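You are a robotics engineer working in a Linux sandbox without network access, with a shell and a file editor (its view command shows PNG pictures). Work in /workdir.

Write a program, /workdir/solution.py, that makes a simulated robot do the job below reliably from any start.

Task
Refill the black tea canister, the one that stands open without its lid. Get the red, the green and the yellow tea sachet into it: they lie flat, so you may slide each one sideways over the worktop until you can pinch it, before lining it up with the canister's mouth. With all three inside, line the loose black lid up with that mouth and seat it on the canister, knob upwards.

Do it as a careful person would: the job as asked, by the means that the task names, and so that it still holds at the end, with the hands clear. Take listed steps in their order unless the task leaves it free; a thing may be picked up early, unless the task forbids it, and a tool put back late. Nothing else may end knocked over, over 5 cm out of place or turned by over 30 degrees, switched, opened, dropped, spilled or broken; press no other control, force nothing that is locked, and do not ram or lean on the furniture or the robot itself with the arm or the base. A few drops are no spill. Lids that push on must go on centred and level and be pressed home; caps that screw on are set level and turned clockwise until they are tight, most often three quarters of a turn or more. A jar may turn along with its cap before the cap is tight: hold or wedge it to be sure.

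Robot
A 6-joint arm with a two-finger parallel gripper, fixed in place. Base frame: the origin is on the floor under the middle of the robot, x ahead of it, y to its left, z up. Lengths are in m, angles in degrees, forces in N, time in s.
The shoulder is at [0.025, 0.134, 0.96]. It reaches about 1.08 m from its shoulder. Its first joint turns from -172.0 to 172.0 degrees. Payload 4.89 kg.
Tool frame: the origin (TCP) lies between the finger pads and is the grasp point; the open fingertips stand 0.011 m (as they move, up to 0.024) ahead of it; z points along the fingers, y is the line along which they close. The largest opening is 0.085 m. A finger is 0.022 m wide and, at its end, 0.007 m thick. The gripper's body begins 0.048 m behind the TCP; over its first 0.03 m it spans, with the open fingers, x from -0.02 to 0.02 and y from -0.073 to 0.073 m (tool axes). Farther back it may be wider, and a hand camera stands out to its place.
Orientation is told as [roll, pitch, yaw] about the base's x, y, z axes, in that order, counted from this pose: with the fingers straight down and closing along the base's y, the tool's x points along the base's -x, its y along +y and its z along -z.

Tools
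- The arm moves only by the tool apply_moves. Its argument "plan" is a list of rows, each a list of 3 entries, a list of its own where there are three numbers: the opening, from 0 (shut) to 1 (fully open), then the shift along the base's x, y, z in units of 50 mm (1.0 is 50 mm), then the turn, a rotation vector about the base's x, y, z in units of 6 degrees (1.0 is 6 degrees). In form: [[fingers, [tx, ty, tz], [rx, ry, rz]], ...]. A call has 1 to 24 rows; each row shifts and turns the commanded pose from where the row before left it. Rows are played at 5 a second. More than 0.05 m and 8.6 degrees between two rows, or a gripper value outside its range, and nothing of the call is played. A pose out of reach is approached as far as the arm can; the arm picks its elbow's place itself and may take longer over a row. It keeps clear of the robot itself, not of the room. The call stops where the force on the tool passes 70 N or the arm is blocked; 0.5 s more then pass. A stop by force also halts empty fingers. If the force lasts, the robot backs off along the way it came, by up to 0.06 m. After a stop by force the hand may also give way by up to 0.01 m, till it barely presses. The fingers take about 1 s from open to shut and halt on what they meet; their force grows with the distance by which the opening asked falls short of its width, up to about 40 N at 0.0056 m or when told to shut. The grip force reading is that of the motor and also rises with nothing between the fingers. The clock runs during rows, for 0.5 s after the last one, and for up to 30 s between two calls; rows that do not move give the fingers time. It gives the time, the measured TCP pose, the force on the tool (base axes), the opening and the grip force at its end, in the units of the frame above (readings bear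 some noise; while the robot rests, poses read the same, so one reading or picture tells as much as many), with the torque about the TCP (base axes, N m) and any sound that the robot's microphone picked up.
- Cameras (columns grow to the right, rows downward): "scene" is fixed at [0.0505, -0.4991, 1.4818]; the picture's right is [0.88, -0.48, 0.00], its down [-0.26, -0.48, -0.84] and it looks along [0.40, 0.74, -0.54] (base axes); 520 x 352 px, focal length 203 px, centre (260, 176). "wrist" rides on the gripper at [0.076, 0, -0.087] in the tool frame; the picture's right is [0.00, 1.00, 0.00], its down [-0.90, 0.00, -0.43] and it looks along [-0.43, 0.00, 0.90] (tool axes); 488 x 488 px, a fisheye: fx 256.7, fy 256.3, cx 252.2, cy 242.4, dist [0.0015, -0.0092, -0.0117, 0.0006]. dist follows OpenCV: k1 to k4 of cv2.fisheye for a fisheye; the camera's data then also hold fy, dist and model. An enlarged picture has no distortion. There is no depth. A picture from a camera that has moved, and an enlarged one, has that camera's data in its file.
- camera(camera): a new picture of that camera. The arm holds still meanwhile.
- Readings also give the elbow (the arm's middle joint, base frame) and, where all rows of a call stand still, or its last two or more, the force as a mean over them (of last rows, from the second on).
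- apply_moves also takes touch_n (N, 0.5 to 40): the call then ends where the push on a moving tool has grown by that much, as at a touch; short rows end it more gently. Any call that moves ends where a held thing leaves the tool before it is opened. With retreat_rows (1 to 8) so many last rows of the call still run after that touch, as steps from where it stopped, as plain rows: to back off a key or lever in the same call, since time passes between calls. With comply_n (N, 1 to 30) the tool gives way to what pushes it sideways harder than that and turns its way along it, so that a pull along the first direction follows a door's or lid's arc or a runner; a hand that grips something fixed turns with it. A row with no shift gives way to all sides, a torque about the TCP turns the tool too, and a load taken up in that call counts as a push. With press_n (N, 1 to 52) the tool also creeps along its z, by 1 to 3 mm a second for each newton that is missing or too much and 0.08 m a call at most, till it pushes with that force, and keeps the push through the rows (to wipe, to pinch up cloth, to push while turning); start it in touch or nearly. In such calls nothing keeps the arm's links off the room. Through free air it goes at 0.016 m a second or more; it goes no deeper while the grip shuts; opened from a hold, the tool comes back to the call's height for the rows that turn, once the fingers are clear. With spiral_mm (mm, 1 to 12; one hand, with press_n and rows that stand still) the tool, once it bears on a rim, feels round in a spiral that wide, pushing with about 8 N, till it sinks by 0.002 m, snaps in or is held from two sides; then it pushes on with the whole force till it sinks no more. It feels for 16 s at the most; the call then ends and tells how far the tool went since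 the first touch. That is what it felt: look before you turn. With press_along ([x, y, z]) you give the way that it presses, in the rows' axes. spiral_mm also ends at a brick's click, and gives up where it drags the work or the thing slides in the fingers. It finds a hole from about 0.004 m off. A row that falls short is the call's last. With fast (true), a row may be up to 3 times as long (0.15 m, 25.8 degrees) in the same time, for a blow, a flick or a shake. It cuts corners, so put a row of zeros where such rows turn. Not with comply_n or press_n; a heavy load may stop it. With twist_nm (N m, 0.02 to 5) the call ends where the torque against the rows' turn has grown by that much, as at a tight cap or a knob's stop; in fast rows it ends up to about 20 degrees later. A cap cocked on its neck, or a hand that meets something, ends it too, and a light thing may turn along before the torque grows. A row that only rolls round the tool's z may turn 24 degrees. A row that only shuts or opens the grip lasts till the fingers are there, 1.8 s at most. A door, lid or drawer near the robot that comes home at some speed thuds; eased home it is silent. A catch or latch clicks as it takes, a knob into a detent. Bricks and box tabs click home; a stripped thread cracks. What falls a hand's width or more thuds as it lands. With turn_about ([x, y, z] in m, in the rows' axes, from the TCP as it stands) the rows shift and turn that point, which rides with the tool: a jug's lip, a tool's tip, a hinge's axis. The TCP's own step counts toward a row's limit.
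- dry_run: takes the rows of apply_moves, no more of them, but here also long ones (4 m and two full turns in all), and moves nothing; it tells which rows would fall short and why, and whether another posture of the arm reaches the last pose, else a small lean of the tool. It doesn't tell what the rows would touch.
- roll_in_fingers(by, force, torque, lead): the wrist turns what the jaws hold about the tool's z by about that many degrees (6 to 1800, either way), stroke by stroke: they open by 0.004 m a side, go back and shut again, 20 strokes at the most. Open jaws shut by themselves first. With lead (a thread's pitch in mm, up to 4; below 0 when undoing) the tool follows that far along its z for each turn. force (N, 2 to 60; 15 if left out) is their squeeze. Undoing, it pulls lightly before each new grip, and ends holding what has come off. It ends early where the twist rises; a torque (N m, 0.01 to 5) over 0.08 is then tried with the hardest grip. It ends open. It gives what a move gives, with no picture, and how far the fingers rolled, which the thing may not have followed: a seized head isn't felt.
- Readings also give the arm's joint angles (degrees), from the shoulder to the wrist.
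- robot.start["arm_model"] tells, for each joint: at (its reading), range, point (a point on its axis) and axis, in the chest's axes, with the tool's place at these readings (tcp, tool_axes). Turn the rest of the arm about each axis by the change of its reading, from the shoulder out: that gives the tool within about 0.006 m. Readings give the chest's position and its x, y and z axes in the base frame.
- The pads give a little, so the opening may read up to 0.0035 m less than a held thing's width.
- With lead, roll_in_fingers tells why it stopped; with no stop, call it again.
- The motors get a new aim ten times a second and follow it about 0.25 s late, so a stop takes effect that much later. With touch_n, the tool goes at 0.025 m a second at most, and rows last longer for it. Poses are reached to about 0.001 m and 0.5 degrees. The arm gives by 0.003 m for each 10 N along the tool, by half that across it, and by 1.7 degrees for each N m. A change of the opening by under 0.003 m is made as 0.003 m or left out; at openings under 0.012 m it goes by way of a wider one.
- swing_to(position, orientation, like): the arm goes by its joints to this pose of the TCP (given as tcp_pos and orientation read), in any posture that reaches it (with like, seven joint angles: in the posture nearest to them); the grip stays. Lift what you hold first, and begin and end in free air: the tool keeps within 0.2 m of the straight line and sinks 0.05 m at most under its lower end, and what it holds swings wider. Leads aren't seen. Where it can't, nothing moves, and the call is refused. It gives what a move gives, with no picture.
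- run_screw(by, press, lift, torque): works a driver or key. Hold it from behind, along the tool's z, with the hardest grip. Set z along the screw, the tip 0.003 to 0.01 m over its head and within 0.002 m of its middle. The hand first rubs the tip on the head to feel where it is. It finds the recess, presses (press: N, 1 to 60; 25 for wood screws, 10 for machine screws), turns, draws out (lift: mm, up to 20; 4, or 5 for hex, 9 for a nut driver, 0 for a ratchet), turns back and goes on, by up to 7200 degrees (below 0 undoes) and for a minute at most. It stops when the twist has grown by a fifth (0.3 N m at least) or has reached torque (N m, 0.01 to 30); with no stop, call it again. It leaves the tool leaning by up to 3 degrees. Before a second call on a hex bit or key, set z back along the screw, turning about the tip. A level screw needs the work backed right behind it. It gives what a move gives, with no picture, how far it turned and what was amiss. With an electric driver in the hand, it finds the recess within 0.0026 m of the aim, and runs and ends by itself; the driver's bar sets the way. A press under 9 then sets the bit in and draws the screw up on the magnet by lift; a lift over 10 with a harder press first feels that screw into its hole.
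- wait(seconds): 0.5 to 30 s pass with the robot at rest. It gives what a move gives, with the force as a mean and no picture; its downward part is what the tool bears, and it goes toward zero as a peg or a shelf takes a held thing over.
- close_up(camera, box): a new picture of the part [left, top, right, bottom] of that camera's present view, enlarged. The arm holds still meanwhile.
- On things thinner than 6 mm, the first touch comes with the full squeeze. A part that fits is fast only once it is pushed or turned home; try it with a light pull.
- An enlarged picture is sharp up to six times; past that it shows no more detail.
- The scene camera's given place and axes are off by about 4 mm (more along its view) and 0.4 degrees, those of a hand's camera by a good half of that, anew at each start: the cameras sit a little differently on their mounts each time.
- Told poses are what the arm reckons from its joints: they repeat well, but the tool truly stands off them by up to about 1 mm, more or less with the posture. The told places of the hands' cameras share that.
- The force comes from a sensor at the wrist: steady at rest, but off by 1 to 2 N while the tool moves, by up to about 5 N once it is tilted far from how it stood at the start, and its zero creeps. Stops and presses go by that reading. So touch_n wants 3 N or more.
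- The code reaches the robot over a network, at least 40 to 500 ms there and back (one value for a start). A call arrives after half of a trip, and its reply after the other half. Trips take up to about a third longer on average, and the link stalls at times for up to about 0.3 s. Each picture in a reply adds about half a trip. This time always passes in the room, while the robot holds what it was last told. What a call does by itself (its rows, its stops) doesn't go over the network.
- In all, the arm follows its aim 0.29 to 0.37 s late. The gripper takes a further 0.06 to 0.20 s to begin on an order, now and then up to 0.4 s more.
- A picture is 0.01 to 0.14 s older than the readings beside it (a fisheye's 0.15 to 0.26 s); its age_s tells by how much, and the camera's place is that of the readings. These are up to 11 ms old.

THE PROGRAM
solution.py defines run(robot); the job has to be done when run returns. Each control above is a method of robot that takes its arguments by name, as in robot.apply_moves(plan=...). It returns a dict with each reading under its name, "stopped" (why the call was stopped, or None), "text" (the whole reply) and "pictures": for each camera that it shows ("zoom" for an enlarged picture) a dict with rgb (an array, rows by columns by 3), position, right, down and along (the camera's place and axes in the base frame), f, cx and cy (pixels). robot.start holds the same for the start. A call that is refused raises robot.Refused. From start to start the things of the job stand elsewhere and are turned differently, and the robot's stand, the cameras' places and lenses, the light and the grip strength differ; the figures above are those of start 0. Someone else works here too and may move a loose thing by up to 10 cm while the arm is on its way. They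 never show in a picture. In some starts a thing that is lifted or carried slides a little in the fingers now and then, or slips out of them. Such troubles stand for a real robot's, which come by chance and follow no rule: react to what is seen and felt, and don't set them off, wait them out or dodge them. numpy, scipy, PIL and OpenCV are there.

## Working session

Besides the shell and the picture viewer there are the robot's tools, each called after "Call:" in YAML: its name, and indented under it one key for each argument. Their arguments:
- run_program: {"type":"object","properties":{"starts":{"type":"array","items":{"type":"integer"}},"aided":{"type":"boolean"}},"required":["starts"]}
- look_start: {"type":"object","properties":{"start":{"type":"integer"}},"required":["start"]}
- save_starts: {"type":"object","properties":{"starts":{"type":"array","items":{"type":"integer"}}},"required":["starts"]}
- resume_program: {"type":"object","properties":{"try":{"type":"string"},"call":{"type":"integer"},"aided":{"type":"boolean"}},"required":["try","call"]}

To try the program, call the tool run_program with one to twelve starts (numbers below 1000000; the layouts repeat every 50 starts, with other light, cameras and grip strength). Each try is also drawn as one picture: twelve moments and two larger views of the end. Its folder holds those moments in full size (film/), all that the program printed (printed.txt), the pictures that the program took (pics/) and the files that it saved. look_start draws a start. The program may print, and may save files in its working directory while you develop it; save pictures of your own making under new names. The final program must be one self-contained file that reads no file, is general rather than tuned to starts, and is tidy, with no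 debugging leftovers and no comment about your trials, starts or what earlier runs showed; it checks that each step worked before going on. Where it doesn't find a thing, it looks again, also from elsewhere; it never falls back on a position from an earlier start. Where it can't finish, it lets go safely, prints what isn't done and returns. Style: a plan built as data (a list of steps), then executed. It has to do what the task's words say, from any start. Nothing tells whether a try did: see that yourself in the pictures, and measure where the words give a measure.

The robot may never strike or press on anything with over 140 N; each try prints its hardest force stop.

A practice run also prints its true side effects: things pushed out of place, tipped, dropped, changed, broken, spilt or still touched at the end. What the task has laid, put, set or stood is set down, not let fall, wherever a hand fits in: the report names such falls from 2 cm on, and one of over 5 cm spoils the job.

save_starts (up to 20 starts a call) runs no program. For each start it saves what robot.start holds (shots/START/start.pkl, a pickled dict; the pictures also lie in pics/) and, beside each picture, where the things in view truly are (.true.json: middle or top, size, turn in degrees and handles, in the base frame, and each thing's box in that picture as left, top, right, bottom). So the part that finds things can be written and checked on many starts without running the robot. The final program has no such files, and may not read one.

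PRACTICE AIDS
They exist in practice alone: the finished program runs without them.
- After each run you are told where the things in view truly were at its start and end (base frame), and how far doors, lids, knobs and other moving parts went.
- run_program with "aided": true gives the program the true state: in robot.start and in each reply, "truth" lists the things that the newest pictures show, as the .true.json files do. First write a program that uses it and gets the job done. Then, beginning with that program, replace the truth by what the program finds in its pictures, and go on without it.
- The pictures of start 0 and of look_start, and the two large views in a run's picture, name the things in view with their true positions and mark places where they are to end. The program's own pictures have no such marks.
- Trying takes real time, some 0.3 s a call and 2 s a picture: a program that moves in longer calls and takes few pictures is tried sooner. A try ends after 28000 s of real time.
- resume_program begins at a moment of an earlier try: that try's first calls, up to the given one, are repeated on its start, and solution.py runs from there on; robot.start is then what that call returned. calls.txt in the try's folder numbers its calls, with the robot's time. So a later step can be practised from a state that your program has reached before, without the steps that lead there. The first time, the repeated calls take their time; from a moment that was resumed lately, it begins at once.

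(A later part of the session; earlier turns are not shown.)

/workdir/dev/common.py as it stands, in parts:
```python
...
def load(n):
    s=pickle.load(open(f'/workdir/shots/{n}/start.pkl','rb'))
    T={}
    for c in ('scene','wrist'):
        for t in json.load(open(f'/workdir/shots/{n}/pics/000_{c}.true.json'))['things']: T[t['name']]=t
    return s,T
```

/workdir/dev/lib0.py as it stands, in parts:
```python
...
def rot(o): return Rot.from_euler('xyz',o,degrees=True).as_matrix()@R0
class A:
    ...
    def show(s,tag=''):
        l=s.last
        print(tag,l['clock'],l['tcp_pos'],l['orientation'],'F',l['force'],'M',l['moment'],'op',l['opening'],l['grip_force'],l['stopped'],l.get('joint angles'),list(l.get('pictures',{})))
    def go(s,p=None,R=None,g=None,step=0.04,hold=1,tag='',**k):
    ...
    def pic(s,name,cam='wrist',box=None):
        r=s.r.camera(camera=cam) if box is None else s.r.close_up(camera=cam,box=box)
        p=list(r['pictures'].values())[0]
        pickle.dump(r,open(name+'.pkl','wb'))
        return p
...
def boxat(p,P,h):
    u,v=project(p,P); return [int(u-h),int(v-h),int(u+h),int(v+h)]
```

Call:
run_program:
  starts: [5]
  aided: true

```text
start 5: the program ran to its end; ended at 9 s after 13 calls; force stops 0; side effects: none; picture: runs/005_start5/film.png
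truly, at the start (base frame, m): black tea sachet middle [0.517, 0.392, 0.912], turned 165.0 degrees; tea canister middle [0.683, 0.52, 0.982], turned 44.0 degrees; green tea sachet middle [0.682, 0.29, 0.912], turned 128.0 degrees; camomile sachet middle [0.734, 0.366, 0.912], turned 140.0 degrees; tea canister lid middle [0.881, 0.233, 0.934], turned 46.0 degrees
truly, at the end (base frame, m): black tea sachet middle [0.517, 0.392, 0.912], turned 165.0 degrees; tea canister middle [0.683, 0.52, 0.982], turned 44.0 degrees; green tea sachet middle [0.682, 0.29, 0.912], turned 128.0 degrees; camomile sachet middle [0.734, 0.366, 0.912], turned 140.0 degrees; tea canister lid middle [0.881, 0.233, 0.934], turned 46.0 degrees; sugar canister lid middle [0.955, 0.46, 1.071], turned -45.0 degrees; kettle switch middle [0.902, 0.077, 0.948], turned to 0.0 degrees (shut 0.0, open 14.0); sugar canister middle [0.955, 0.46, 0.982], turned -45.0 degrees; coffee canister lid middle [1.068, 0.361, 1.071], turned -45.0 degrees; kettle lid middle [1.008, 0.045, 1.125], turned to -0.0 degrees (shut 0.0, open 82.0); coffee canister middle [1.068, 0.361, 0.982], turned -45.0 degrees; kettle middle [0.988, 0.026, 1.024], turned -135.0 degrees
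truly, parts that move: kettle switch turns from 0 (shut) to 14 (open) degrees: 0 at the start, 0 to 0 on the way, 0 at the end; dishwasher power button slides from 0 (shut) to 2 (open) mm: -0 at the start, -0 to -0 on the way, -0 at the end; kettle lid turns from 0 (shut) to 82 (open) degrees: -0 at the start, -0 to -0 on the way, -0 at the end
{'black tea sachet': {'name': 'black tea sachet', 'centre': [0.517, 0.392, 0.912], 'size': [0.062, 0.072, 0.005], 'yaw': 165.0, 'tilt': 0, 'foot_top_z': [0.91, 0.915]}, 'tea canister': {'name': 'tea canister', 'centre': [0.683, 0.52, 0.982], 'size': [0.14, 0.14, 0.145], 'yaw': 44.0, 'tilt': 0, 'foot_top_z': [0.91, 1.055]}, 'green tea sachet': {'name': 'green tea sachet', 'centre': [0.682, 0.29, 0.912], 'size': [0.062, 0.072, 0.005], 'yaw': 128.0, 'tilt': 0, 'foot_top_z': [0.91, 0.915]}, 'camomile sachet': {'name': 'camomile sachet', 'centre': [0.734, 0.366, 0.912], 'size': [0.062, 0.072, 0.005], 'yaw': 140.0, 'tilt': 0, 'foot_top_z': [0.91, 0.915]}, 'tea canister lid': {'name': 'tea canister lid', 'centre': [0.881, 0.233, 0.934], 'size': [0.118, 0.118, 0.048], 'yaw': 46.0, 'tilt': 0, 'foot_top_z': [0.91, 0.958], 'handles': [[0.881, 0.233, 0.951]]}}
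 3.1 [0.5497, 0.3304, 1.2497] [-0.2, -0.1, 29.8] F [-0.2, -0.1, -0.1] M [0.01, -0.02, -0.01] op 0.0853 0.1 None [21.0, 13.8, 0.0, 58.6, 72.6, 90.1, -8.8] []
clock: 3.1
tcp_pos: [0.5497, 0.3304, 1.2497]
orientation: [-0.2, -0.1, 29.8]
force: [-0.2, -0.1, -0.1]
moment: [0.01, -0.02, -0.01]
opening: 0.0853
grip_force: 0.1
joint angles: [21.0, 13.8, 0.0, 58.6, 72.6, 90.1, -8.8]
elbow: [0.1521, 0.043, 1.3731]
joints allow a turn about the tool's z of: [180.0, -160.0]
chest position: [0.0, -0.0, 0.9602]
chest axes: [[1.0, 0.0, 0.0], [0.0, 1.0, 0.0], [0.0, 0.0, 1.0]]
 6.6 [0.6819, 0.2904, 0.9423] [0.3, 0.1, 63.2] F [-0.2, 0.0, 0.2] M [0.0, -0.02, 0.02] op 0.0853 0.1 None [13.7, 29.6, 0.0, 82.0, 111.4, 89.9, -49.4] []
 9.0 [0.6826, 0.2909, 1.1123] [-0.1, -0.1, 63.2] F [0.0, -0.2, -0.3] M [0.04, 0.01, -0.01] op 0.0 29.9 None [13.8, 25.3, 0.0, 63.3, 88.7, 90.0, -49.4] []
```

```bash
cd /workdir; ls runs/005_start5 runs/005_start5/*/; cat runs/005_start5/calls.txt | cut -c1-150; cat > dev/mont.py <<'E'
import sys,cv2,numpy as np,pickle
def rd(f):
    if f.endswith('.pkl'):
        r=pickle.load(open(f,'rb')); return list(r['pictures'].values())[0]['rgb'][...,::-1]
    return cv2.imread(f)
out,cols,size,gam=sys.argv[1],int(sys.argv[2]),int(sys.argv[3]),float(sys.argv[4])
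ims=[]
for f in sys.argv[5:]:
    im=rd(f); s=size/max(im.shape[:2]); im=cv2.resize(im,None,fx=s,fy=s,interpolation=cv2.INTER_AREA if s<1 else cv2.INTER_CUBIC)
    im=(255*(im/255.)**gam).astype(np.uint8)
    c=np.zeros((size,size,3),np.uint8); c[:im.shape[0],:im.shape[1]]=im[:size,:size]
    cv2.putText(c,'/'.join(f.split('/')[-3:])[-40:],(3,14),0,0.45,(0,255,255),1); ims.append(c)
while len(ims)%cols: ims.append(np.zeros_like(ims[0]))
cv2.imwrite(out,np.vstack([np.hstack(ims[i:i+cols]) for i in range(0,len(ims),cols)]))
E
python3 dev/mont.py dev/a.png 3 600 0.6 runs/005_start5/pics/*zoom*.png runs/005_start5/pics/00[1-9]*wrist.png
```

```text
runs/005_start5:
black_tea_sachet.pkl
calls.txt
film
film.png
hand.pkl
hand2.pkl
hand3.pkl
near.pkl
nearz.pkl
over.pkl
pics
printed.txt
shut.pkl
solution.py
tea_canister.pkl
tea_canister_lid.pkl

runs/005_start5/film/:
00_0s.png
01_0s.png
02_0s.png
03_7s.png
04_7s.png
05_7s.png
06_7s.png
07_7s.png
08_7s.png
09_9s.png
10_9s.png
11_9s.png

runs/005_start5/pics/:
000_scene.json
000_scene.png
000_wrist.json
000_wrist.png
001_zoom.json
001_zoom.png
003_wrist.json
003_wrist.png
004_zoom.json
004_zoom.png
005_zoom.json
005_zoom.png
006_zoom.json
006_zoom.png
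009_wrist.json
009_wrist.png
010_zoom.json
010_zoom.png
011_zoom.json
011_zoom.png
013_wrist.json
013_wrist.png
014_zoom.json
014_zoom.png
1 0.1 s close_up
2 3.1 s apply_moves
3 3.2 s camera
4 3.4 s close_up
5 3.5 s close_up
6 3.7 s close_up
7 6.6 s apply_moves
8 6.7 s camera
9 6.8 s close_up
10 7.0 s close_up
11 9.0 s apply_moves
12 9.1 s camera
13 9.3 s close_up
```

View /workdir/dev/a.png

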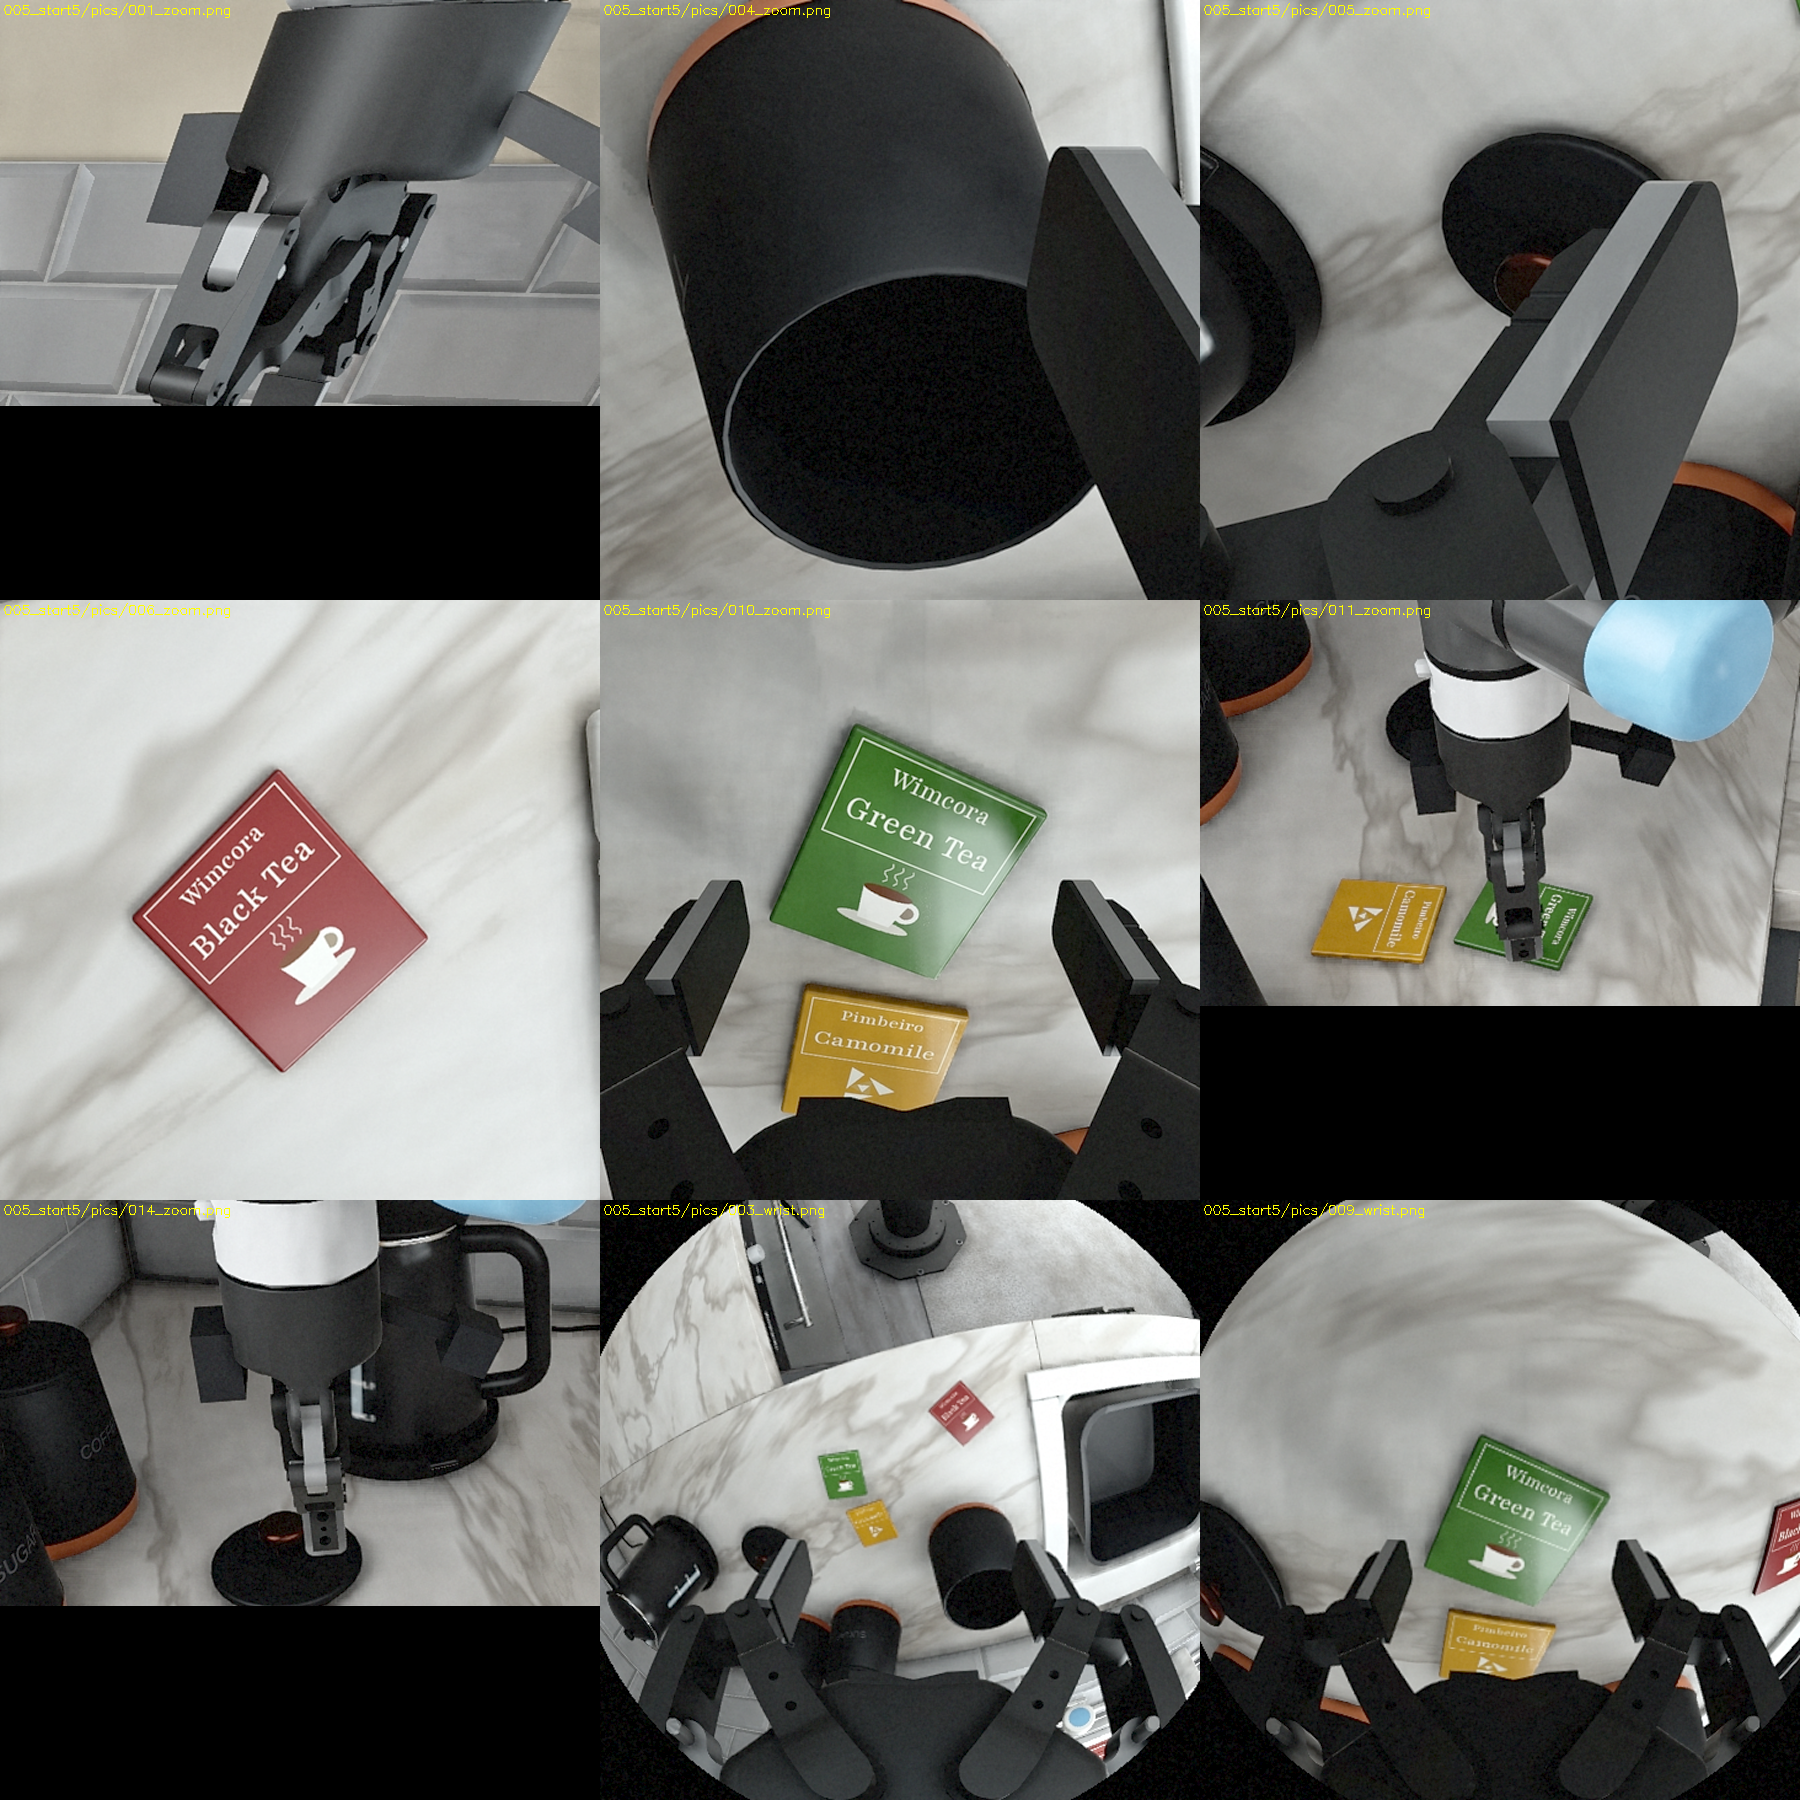

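```bash
cd /workdir; cat dev/lib0.py - > solution.py <<'E'
def run(robot):
    a=A(robot); T={t['name']:t for t in robot.start['truth']}
    sc=robot.start['pictures']['scene']
    c=np.array(T['black tea sachet']['centre']); yaw=(T['black tea sachet']['yaw']-90+60)%180-60
    can=np.array(T['tea canister']['centre'])
    a.go([c[0],c[1],1.15],rot([0,0,yaw]),g=0.074/0.085)
    a.go([c[0],c[1],0.94])
    a.go([c[0],c[1],0.91],touch_n=4,step=0.004,tag='touch')
    a.pic('touch','scene',boxat(sc,a.p+[0,0,0.03],30))
    a.go(a.p+[0,0,0.0055],tag='up')
    for w in (0.068,0.064,0.060):
        a.go(g=w/0.085,hold=3,tag='close')
    a.pic('pinch','scene',boxat(sc,a.p+[0,0,0.03],30))
    a.pic('pinchw')
    a.go([c[0],c[1],1.12],tag='lift'); print(a.last['text'])
    a.pic('liftw')
    a.go([can[0],can[1],1.12],rot([0,0,45]))
    a.pic('overw')
    a.go([can[0],can[1],0.98],touch_n=4,step=0.005,tag='in')
    a.pic('in','scene',boxat(sc,a.p+[0,0,0.03],40))
    a.pic('inw')
    a.go(a.p+[0,0,0.01],tag='up')
    a.go(g=0.068/0.085,hold=3,tag='open'); print(a.last['text'])
    a.go([can[0],can[1],1.15])
    p=a.pic('after')
    a.pic('afterz','wrist',boxat(p,can+[0,0,0.04],90))
E
```

```text
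(no output)
```

Call:
run_program:
  starts: [5]
  aided: true

```text
start 5: the program ran to its end; ended at 29 s after 22 calls; force stops 0; side effects: none; picture: runs/006_start5/film.png
truly, at the start (base frame, m): black tea sachet middle [0.517, 0.392, 0.912], turned 165.0 degrees; tea canister middle [0.683, 0.52, 0.982], turned 44.0 degrees; green tea sachet middle [0.682, 0.29, 0.912], turned 128.0 degrees; camomile sachet middle [0.734, 0.366, 0.912], turned 140.0 degrees; tea canister lid middle [0.881, 0.233, 0.934], turned 46.0 degrees
truly, at the end (base frame, m): black tea sachet middle [0.683, 0.52, 0.916], turned 130.0 degrees; tea canister middle [0.683, 0.52, 0.982], turned 44.0 degrees; green tea sachet middle [0.682, 0.29, 0.912], turned 128.0 degrees; camomile sachet middle [0.734, 0.366, 0.912], turned 140.0 degrees; tea canister lid middle [0.881, 0.233, 0.934], turned 46.0 degrees; sugar canister lid middle [0.955, 0.46, 1.071], turned -45.0 degrees; sugar canister middle [0.955, 0.46, 0.982], turned -45.0 degrees; coffee canister lid middle [1.068, 0.361, 1.071], turned -45.0 degrees
truly, parts that move: right sink cupboard door turns from 0 (shut) to 95 (open) degrees: 0 at the start, 0 to 0 on the way, 0 at the end
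0.2 None [27.8, 19.6, 0.0, 99.0, 118.6, 90.0, -47.1] []
close 10.6 [0.5165, 0.3918, 0.9304] [0.0, 0.0, 74.9] F [-0.1, -0.1, -0.2] M [0.03, -0.02, 0.0] op 0.0684 0.0 None [27.8, 19.6, 0.0, 99.0, 118.6, 90.0, -47.1] []
close 12.4 [0.5165, 0.3918, 0.9304] [0.0, 0.1, 74.9] F [-0.2, 0.0, -0.2] M [0.0, -0.03, 0.0] op 0.0645 0.2 None [27.8, 19.6, 0.0, 99.0, 118.6, 90.0, -47.1] []
close 14.2 [0.5165, 0.3918, 0.9307] [-0.1, 0.1, 74.9] F [-0.1, 0.1, 0.2] M [-0.03, -0.02, 0.01] op 0.0619 17.8 None [27.8, 19.6, 0.0, 99.1, 118.7, 90.1, -47.1] []
lift 16.5 [0.5161, 0.3922, 1.1205] [-0.1, 0.1, 74.9] F [0.1, 0.0, -0.5] M [0.01, 0.03, 0.0] op 0.0619 17.6 None [27.9, 12.9, 0.0, 78.9, 91.7, 90.1, -47.0] []
clock: 16.5
tcp_pos: [0.5161, 0.3922, 1.1205]
orientation: [-0.1, 0.1, 74.9]
force: [0.1, 0.0, -0.5]
moment: [0.01, 0.03, 0.0]
opening: 0.0619
grip_force: 17.6
joint angles: [27.9, 12.9, 0.0, 78.9, 91.7, 90.1, -47.0]
elbow: [0.1399, 0.05, 1.374]
joints allow a turn about the tool's z of: [220.0, -120.0]
chest position: [0.0, -0.0, 0.9602]
chest axes: [[1.0, 0.0, 0.0], [0.0, 1.0, 0.0], [0.0, 0.0, 1.0]]
 18.9 [0.6819, 0.5201, 1.1199] [-0.1, 0.2, 45.2] F [-0.1, -0.2, 0.0] M [0.02, -0.01, 0.0] op 0.0619 17.6 None [30.4, 51.7, 0.0, 17.5, 69.1, 90.1, -14.8] []
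in 23.9 [0.6823, 0.5198, 1.0315] [0.0, 0.1, 45.2] F [-0.1, -0.2, 1.3] M [0.04, -0.01, 0.01] op 0.0619 17.4 stopped in row 21: the force on the tool changed by as much as was asked; the commanded pose now lies on the row's line, as far along as the tool got [30.4, 46.6, 0.0, 40.2, 86.7, 90.0, -14.9] []
up 25.4 [0.6821, 0.5198, 1.0413] [-0.1, 0.1, 45.2] F [-0.2, -0.1, -0.3] M [0.02, -0.02, -0.01] op 0.0619 17.9 None [30.4, 46.8, 0.0, 38.5, 85.1, 90.1, -14.8] []
open 27.2 [0.6822, 0.5198, 1.0413] [-0.1, 0.2, 45.2] F [-0.2, -0.2, -0.1] M [0.04, -0.03, -0.01] op 0.0684 0.1 None [30.4, 46.8, 0.0, 38.5, 85.1, 90.1, -14.8] []
clock: 27.2
tcp_pos: [0.6822, 0.5198, 1.0413]
orientation: [-0.1, 0.2, 45.2]
force: [-0.2, -0.2, -0.1]
mean force: [-0.25, -0.29, -0.22]
moment: [0.04, -0.03, -0.01]
opening: 0.0684
grip_force: 0.1
joint angles: [30.4, 46.8, 0.0, 38.5, 85.1, 90.1, -14.8]
elbow: [0.3239, 0.1628, 1.2509]
joints allow a turn about the tool's z of: [190.0, -160.0]
chest position: [0.0, -0.0, 0.9602]
chest axes: [[1.0, 0.0, 0.0], [0.0, 1.0, 0.0], [0.0, 0.0, 1.0]]
heard: thud
 28.6 [0.6828, 0.5195, 1.1422] [-0.2, -0.3, 45.2] F [-0.3, -0.2, -0.1] M [0.02, -0.02, -0.01] op 0.0684 0.0 None [30.4, 58.2, 0.0, 1.2, 59.7, 90.1, -14.9] []
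```

```bash
cd /workdir; head -c 1500 runs/006_start5/printed.txt; cd runs/006_start5; python3 ../../dev/mont.py ../../dev/a.png 3 560 0.6 touch.pkl pinch.pkl pinchw.pkl liftw.pkl overw.pkl in.pkl inw.pkl after.pkl afterz.pkl; cat pics/*zoom.json
```

```text
 3.4 [0.5166, 0.3922, 1.1498] [0.0, 0.1, 74.9] F [-0.3, -0.4, -0.1] M [0.05, -0.03, 0.0] op 0.0744 0.1 None [27.8, 13.0, 0.0, 74.4, 87.3, 90.1, -47.1] []
 5.6 [0.517, 0.3916, 0.9401] [0.0, 0.1, 74.9] F [0.1, 0.2, 0.1] M [-0.02, 0.02, 0.0] op 0.0744 0.0 None [27.7, 19.0, 0.0, 98.2, 117.2, 90.0, -47.1] []
touch 7.5 [0.5174, 0.3917, 0.9246] [0.0, 0.0, 74.9] F [0.2, 0.0, 1.0] M [0.0, 0.02, -0.02] op 0.0744 0.4 stopped in row 6: the force on the tool changed by as much as was asked; the commanded pose now lies on the row's line, as far along as the tool got [27.7, 20.0, 0.0, 99.4, 119.4, 90.0, -47.1] []
up 8.8 [0.5164, 0.3918, 0.9304] [0.0, 0.1, 74.9] F [-0.3, 0.0, -0.2] M [0.0, -0.04, 0.0] op 0.0744 0.2 None [27.8, 19.6, 0.0, 99.0, 118.6, 90.0, -47.1] []
close 10.6 [0.5165, 0.3918, 0.9304] [0.0, 0.0, 74.9] F [-0.1, -0.1, -0.2] M [0.03, -0.02, 0.0] op 0.0684 0.0 None [27.8, 19.6, 0.0, 99.0, 118.6, 90.0, -47.1] []
close 12.4 [0.5165, 0.3918, 0.9304] [0.0, 0.1, 74.9] F [-0.2, 0.0, -0.2] M [0.0, -0.03, 0.0] op 0.0645 0.2 None [27.8, 19.6, 0.0, 99.0, 118.6, 90.0, -47.1] []
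close 14.2 [0.5165, 0.3918, 0.9307] [-0.1, 0.1, 74.9] F [-0.1, 0.1, 0.2] M [-0.03, -0.02, 0.01] op 0.0619 17.8 None [27.8, 19.6, 0.0, 99.1, 118.7, 90.1, -47.1] []
lift 16.5 [0.5161, 0.3922, 1.1205] [-0.1, 0.1, 74.9] F [0.1, 0.0, -0.5] M [0.01, 0.03, 0.0] op 0.0619 17.6 None [27.9, 12.9, 0.0, 78.9, 91.7, 90.1, -47.0] []
clock: 16.5
tcp_pos: [0.5161, 0.3922, 1.1205]
orientation: [-0.1, 0.1, 74.9]
force: [0.1, 0.0, -0.{"position": [0.2208, 0.4994, 1.4818], "right": [-0.5655, -0.8247, 0.0], "down": [-0.4659, 0.3195, -0.8252], "along": [0.6805, -0.4667, -0.5649], "f": 1302.1, "cx": 447.7, "cy": -440.0, "age_s": 0.092}{"position": [0.2208, 0.4994, 1.4818], "right": [-0.5655, -0.8247, 0.0], "down": [-0.4659, 0.3195, -0.8252], "along": [0.6805, -0.4667, -0.5649], "f": 1302.1, "cx": 453.6, "cy": -434.1, "age_s": 0.046}{"position": [0.2208, 0.4994, 1.4818], "right": [-0.5655, -0.8247, 0.0], "down": [-0.4659, 0.3195, -0.8252], "along": [0.6805, -0.4667, -0.5649], "f": 976.6, "cx": 761.6, "cy": -70.4, "age_s": 0.104}{"position": [0.6297, 0.466, 1.2281], "right": [-0.71, 0.7042, -0.0034], "down": [0.6333, 0.6405, 0.4343], "along": [0.308, 0.3062, -0.9008], "f": 618.3, "cx": 241.4, "cy": 317.6, "age_s": 0.181}
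```

View /workdir/dev/a.png

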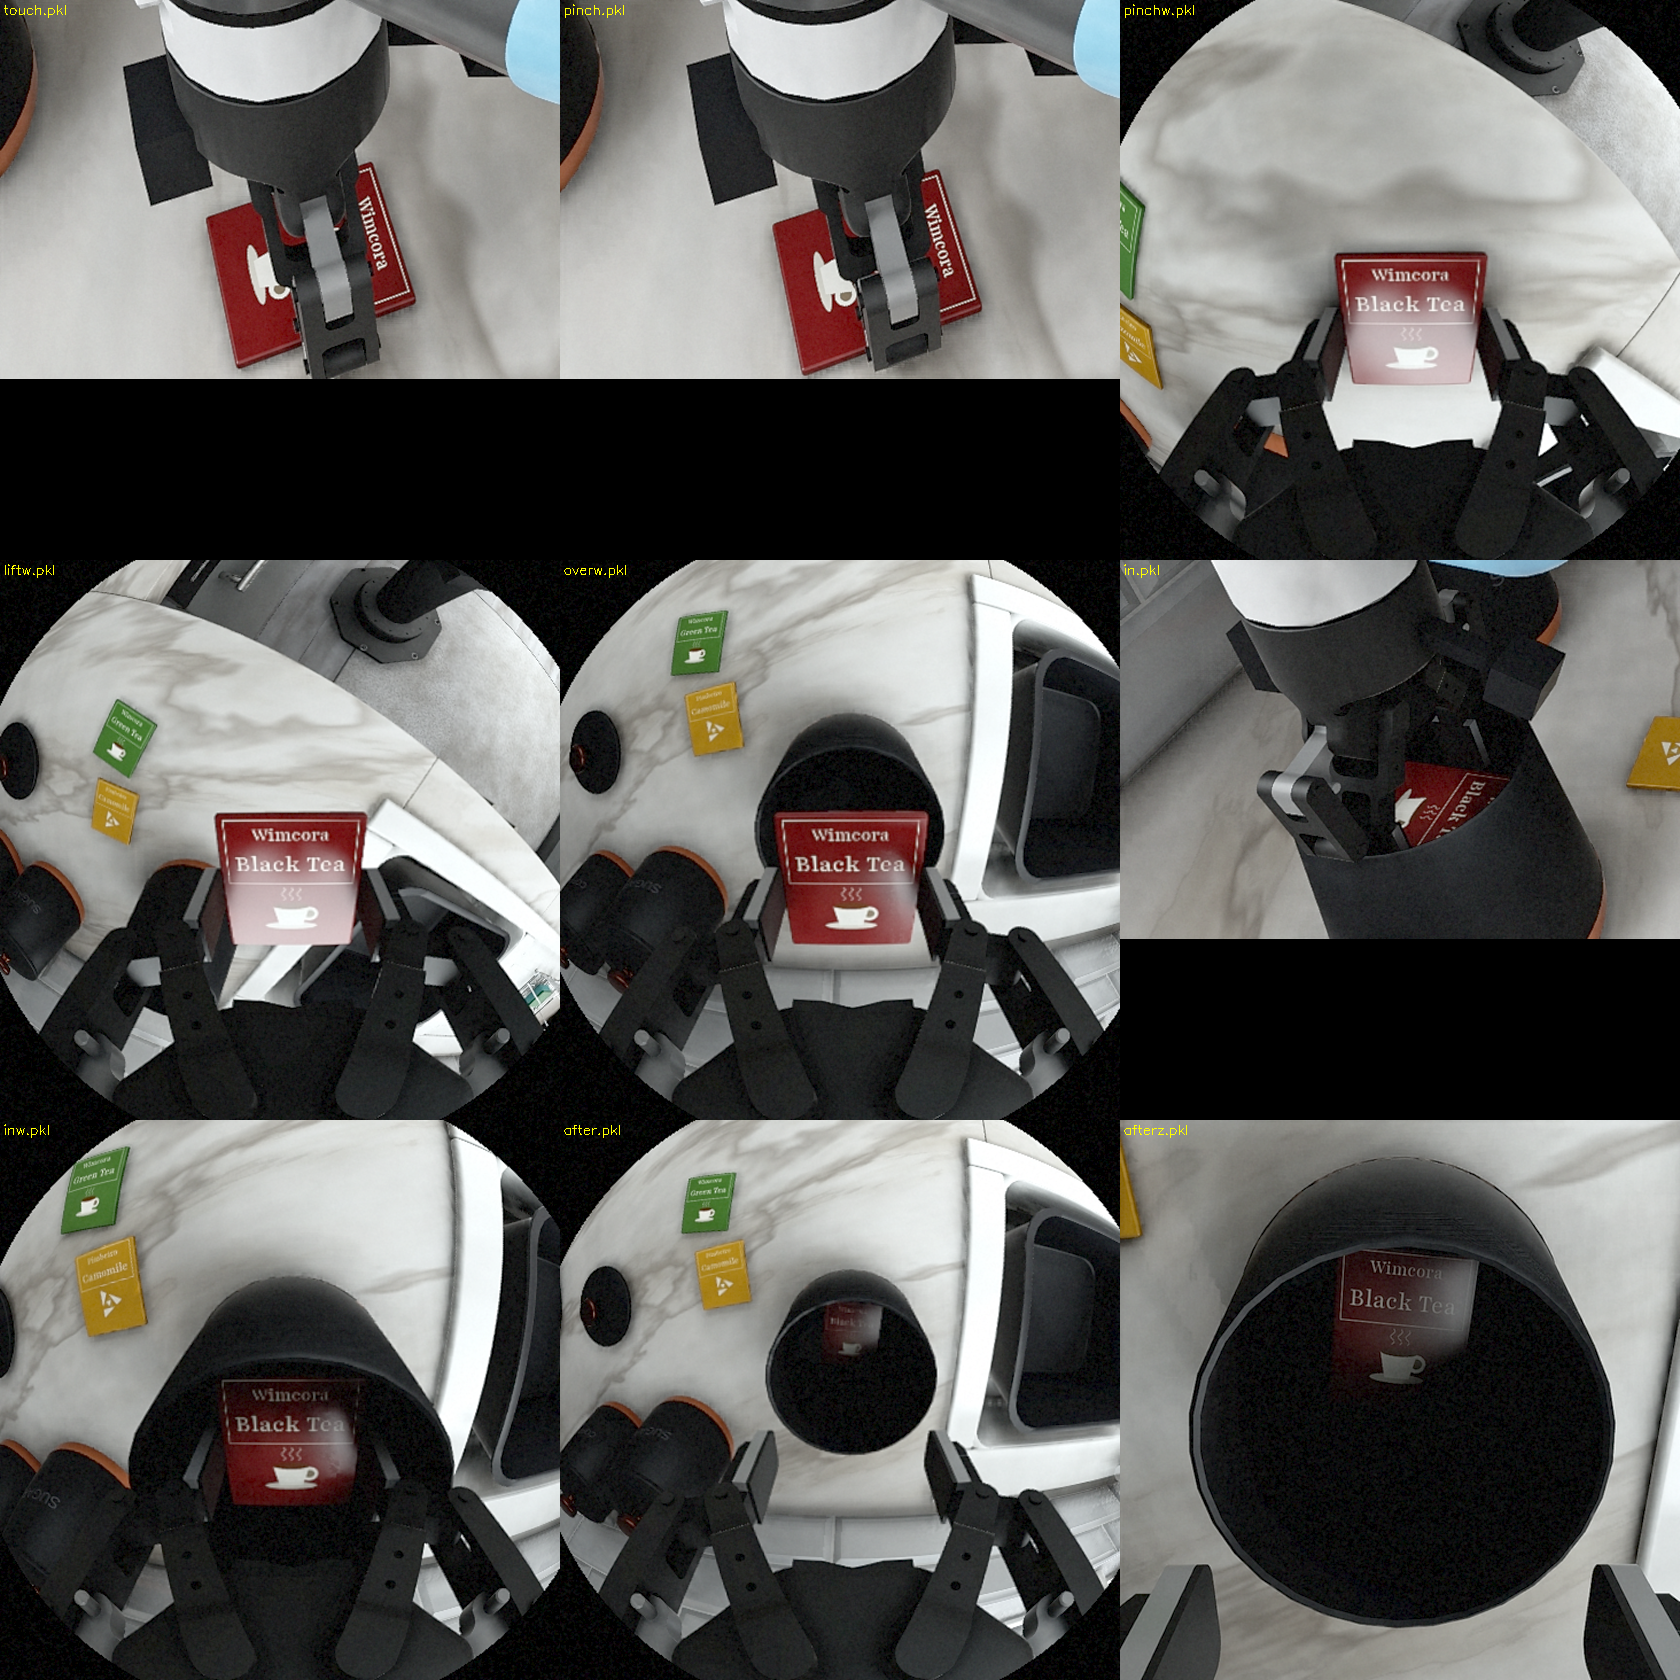

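```bash
cd /workdir; cat dev/lib0.py - > solution.py <<'E'
def run(robot):
    a=A(robot); T={t['name']:t for t in robot.start['truth']}
    sc=robot.start['pictures']['scene']
    lid=np.array(T['tea canister lid']['centre']); can=np.array(T['tea canister']['centre'])
    a.go([0.55,0.15,1.2],rot([0,-65,15]))
    p=a.pic('up1')
    a.go([0.40,0.35,1.25],rot([0,-75,45]))
    p=a.pic('up2')
    a.go([0.55,0.30,1.15],rot([0,-75,45]))
    p=a.pic('up3')
    a.go([0.70,0.18,1.1],rot([0,-60,15]))
    a.go([0.76,0.19,0.985],rot([0,-60,15]),touch_n=5,step=0.01)
    p=a.pic('side')
    a.pic('sidez','wrist',boxat(p,lid,90))
    a.go([0.6,0.2,1.15],rot([0,0,15]))
    a.go(R=rot([0,0,160]))
    a.go([0.85,0.225,1.02],rot([0,25,165]),touch_n=5,step=0.02)
    p=a.pic('top')
    a.pic('topz','wrist',boxat(p,lid,90))
    a.go([0.70,0.3,1.12],rot([0,25,175]),step=0.02)
    a.go([0.683,0.52,1.12],rot([0,25,195]),touch_n=5,step=0.02)
    p=a.pic('can')
    a.pic('canz','wrist',boxat(p,can+[0,0,0.07],110))
E
```

```text
(no output)
```

Call:
run_program:
  starts: [5]
  aided: true

```text
start 5: the program ran to its end; ended at 49 s after 19 calls; force stops 0; side effects: none; picture: runs/007_start5/film.png
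truly, at the start (base frame, m): black tea sachet middle [0.517, 0.392, 0.912], turned 165.0 degrees; tea canister middle [0.683, 0.52, 0.982], turned 44.0 degrees; green tea sachet middle [0.682, 0.29, 0.912], turned 128.0 degrees; camomile sachet middle [0.734, 0.366, 0.912], turned 140.0 degrees; tea canister lid middle [0.881, 0.233, 0.934], turned 46.0 degrees
truly, at the end (base frame, m): black tea sachet middle [0.517, 0.392, 0.912], turned 165.0 degrees; tea canister middle [0.683, 0.52, 0.982], turned 44.0 degrees; green tea sachet middle [0.682, 0.29, 0.912], turned 128.0 degrees; camomile sachet middle [0.734, 0.366, 0.912], turned 140.0 degrees; tea canister lid middle [0.828, 0.163, 0.934], turned 43.0 degrees; sugar canister lid middle [0.955, 0.46, 1.071], turned -45.0 degrees; sugar canister middle [0.955, 0.46, 0.982], turned -45.0 degrees; air freshener middle [0.817, 0.852, 1.134], turned -45.0 degrees; coffee canister lid middle [1.068, 0.361, 1.071], turned -45.0 degrees; coffee canister middle [1.068, 0.361, 0.982], turned -45.0 degrees
truly, parts that move: kettle switch turns from 0 (shut) to 14 (open) degrees: 0 at the start, 0 to 0 on the way, 0 at the end; kettle lid turns from 0 (shut) to 82 (open) degrees: -0 at the start, -0 to -0 on the way, -0 at the end
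 2.8 [0.5503, 0.1498, 1.2001] [0.3, -65.0, 14.6] F [-1.4, 0.6, 3.0] M [-0.19, 0.33, -0.09] op 0.0853 0.1 None [-8.6, -20.4, 0.0, 132.1, 174.7, 68.8, -10.3] []
 5.3 [0.3995, 0.3498, 1.2494] [0.0, -74.8, 44.9] F [0.1, 0.2, 4.4] M [-0.46, 0.47, 0.04] op 0.0853 0.1 None [14.9, -25.9, 0.0, 134.5, 181.2, 61.2, -8.6] []
 7.5 [0.5498, 0.2998, 1.1495] [0.0, -74.8, 44.8] F [-0.6, 0.3, 4.9] M [-0.53, 0.52, -0.03] op 0.0853 0.0 None [0.2, 0.1, 0.0, 132.6, 201.7, 47.2, -14.5] []
 9.7 [0.7007, 0.1793, 1.1] [0.0, -60.1, 15.0] F [-1.6, 0.9, 3.0] M [-0.21, 0.3, -0.14] op 0.0853 0.0 None [-1.2, 10.4, 0.0, 118.0, 187.4, 76.0, -8.2] []
 15.8 [0.7599, 0.1896, 0.985] [-0.1, -60.1, 15.1] F [-1.1, 1.1, 2.9] M [-0.22, 0.31, -0.14] op 0.0853 0.1 None [0.2, 29.3, 0.0, 113.2, 201.8, 77.2, -7.5] []
 18.7 [0.5996, 0.2003, 1.1498] [0.0, 0.0, 15.0] F [0.4, 0.0, -0.1] M [0.01, 0.05, -0.02] op 0.0853 0.1 None [6.9, 9.2, 0.0, 79.0, 88.3, 90.0, -8.1] []
 23.5 [0.6005, 0.1998, 1.1497] [-0.1, 0.0, 159.8] F [-0.2, -0.4, 0.3] M [0.06, -0.02, 0.0] op 0.0853 0.0 None [6.8, 9.2, 0.0, 79.0, 88.3, 89.9, -153.0] []
 35.9 [0.8512, 0.2258, 1.0193] [0.0, 24.7, 164.9] F [-1.1, 0.3, 0.4] M [-0.05, -0.09, 0.0] op 0.0853 0.1 None [9.5, 36.7, 0.0, 68.1, 127.5, 100.0, -157.5] []
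 39.2 [0.7015, 0.3003, 1.1191] [0.0, 25.1, 174.9] F [-0.9, 0.5, 0.2] M [-0.09, -0.08, -0.03] op 0.0853 0.0 None [17.4, 17.7, 0.0, 82.1, 123.2, 99.4, -159.4] []
 49.0 [0.6841, 0.5204, 1.1191] [0.1, 24.9, -165.2] F [-0.9, 0.3, 0.8] M [-0.07, -0.05, -0.02] op 0.0853 0.1 None [32.6, 32.2, 0.0, 60.9, 116.9, 97.6, -163.7] []
```

```bash
cd /workdir/runs/007_start5; cut -c1-200 printed.txt; python3 ../../dev/mont.py ../../dev/a.png 3 600 0.55 up1.pkl up2.pkl up3.pkl side.pkl sidez.pkl top.pkl topz.pkl can.pkl canz.pkl
```

```text
 2.8 [0.5503, 0.1498, 1.2001] [0.3, -65.0, 14.6] F [-1.4, 0.6, 3.0] M [-0.19, 0.33, -0.09] op 0.0853 0.1 None [-8.6, -20.4, 0.0, 132.1, 174.7, 68.8, -10.3] []
 5.3 [0.3995, 0.3498, 1.2494] [0.0, -74.8, 44.9] F [0.1, 0.2, 4.4] M [-0.46, 0.47, 0.04] op 0.0853 0.1 None [14.9, -25.9, 0.0, 134.5, 181.2, 61.2, -8.6] []
 7.5 [0.5498, 0.2998, 1.1495] [0.0, -74.8, 44.8] F [-0.6, 0.3, 4.9] M [-0.53, 0.52, -0.03] op 0.0853 0.0 None [0.2, 0.1, 0.0, 132.6, 201.7, 47.2, -14.5] []
 9.7 [0.7007, 0.1793, 1.1] [0.0, -60.1, 15.0] F [-1.6, 0.9, 3.0] M [-0.21, 0.3, -0.14] op 0.0853 0.0 None [-1.2, 10.4, 0.0, 118.0, 187.4, 76.0, -8.2] []
 15.8 [0.7599, 0.1896, 0.985] [-0.1, -60.1, 15.1] F [-1.1, 1.1, 2.9] M [-0.22, 0.31, -0.14] op 0.0853 0.1 None [0.2, 29.3, 0.0, 113.2, 201.8, 77.2, -7.5] []
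 18.7 [0.5996, 0.2003, 1.1498] [0.0, 0.0, 15.0] F [0.4, 0.0, -0.1] M [0.01, 0.05, -0.02] op 0.0853 0.1 None [6.9, 9.2, 0.0, 79.0, 88.3, 90.0, -8.1] []
 23.5 [0.6005, 0.1998, 1.1497] [-0.1, 0.0, 159.8] F [-0.2, -0.4, 0.3] M [0.06, -0.02, 0.0] op 0.0853 0.0 None [6.8, 9.2, 0.0, 79.0, 88.3, 89.9, -153.0] []
 35.9 [0.8512, 0.2258, 1.0193] [0.0, 24.7, 164.9] F [-1.1, 0.3, 0.4] M [-0.05, -0.09, 0.0] op 0.0853 0.1 None [9.5, 36.7, 0.0, 68.1, 127.5, 100.0, -157.5] []
 39.2 [0.7015, 0.3003, 1.1191] [0.0, 25.1, 174.9] F [-0.9, 0.5, 0.2] M [-0.09, -0.08, -0.03] op 0.0853 0.0 None [17.4, 17.7, 0.0, 82.1, 123.2, 99.4, -159.4] []
 49.0 [0.6841, 0.5204, 1.1191] [0.1, 24.9, -165.2] F [-0.9, 0.3, 0.8] M [-0.07, -0.05, -0.02] op 0.0853 0.1 None [32.6, 32.2, 0.0, 60.9, 116.9, 97.6, -163.7] []
```

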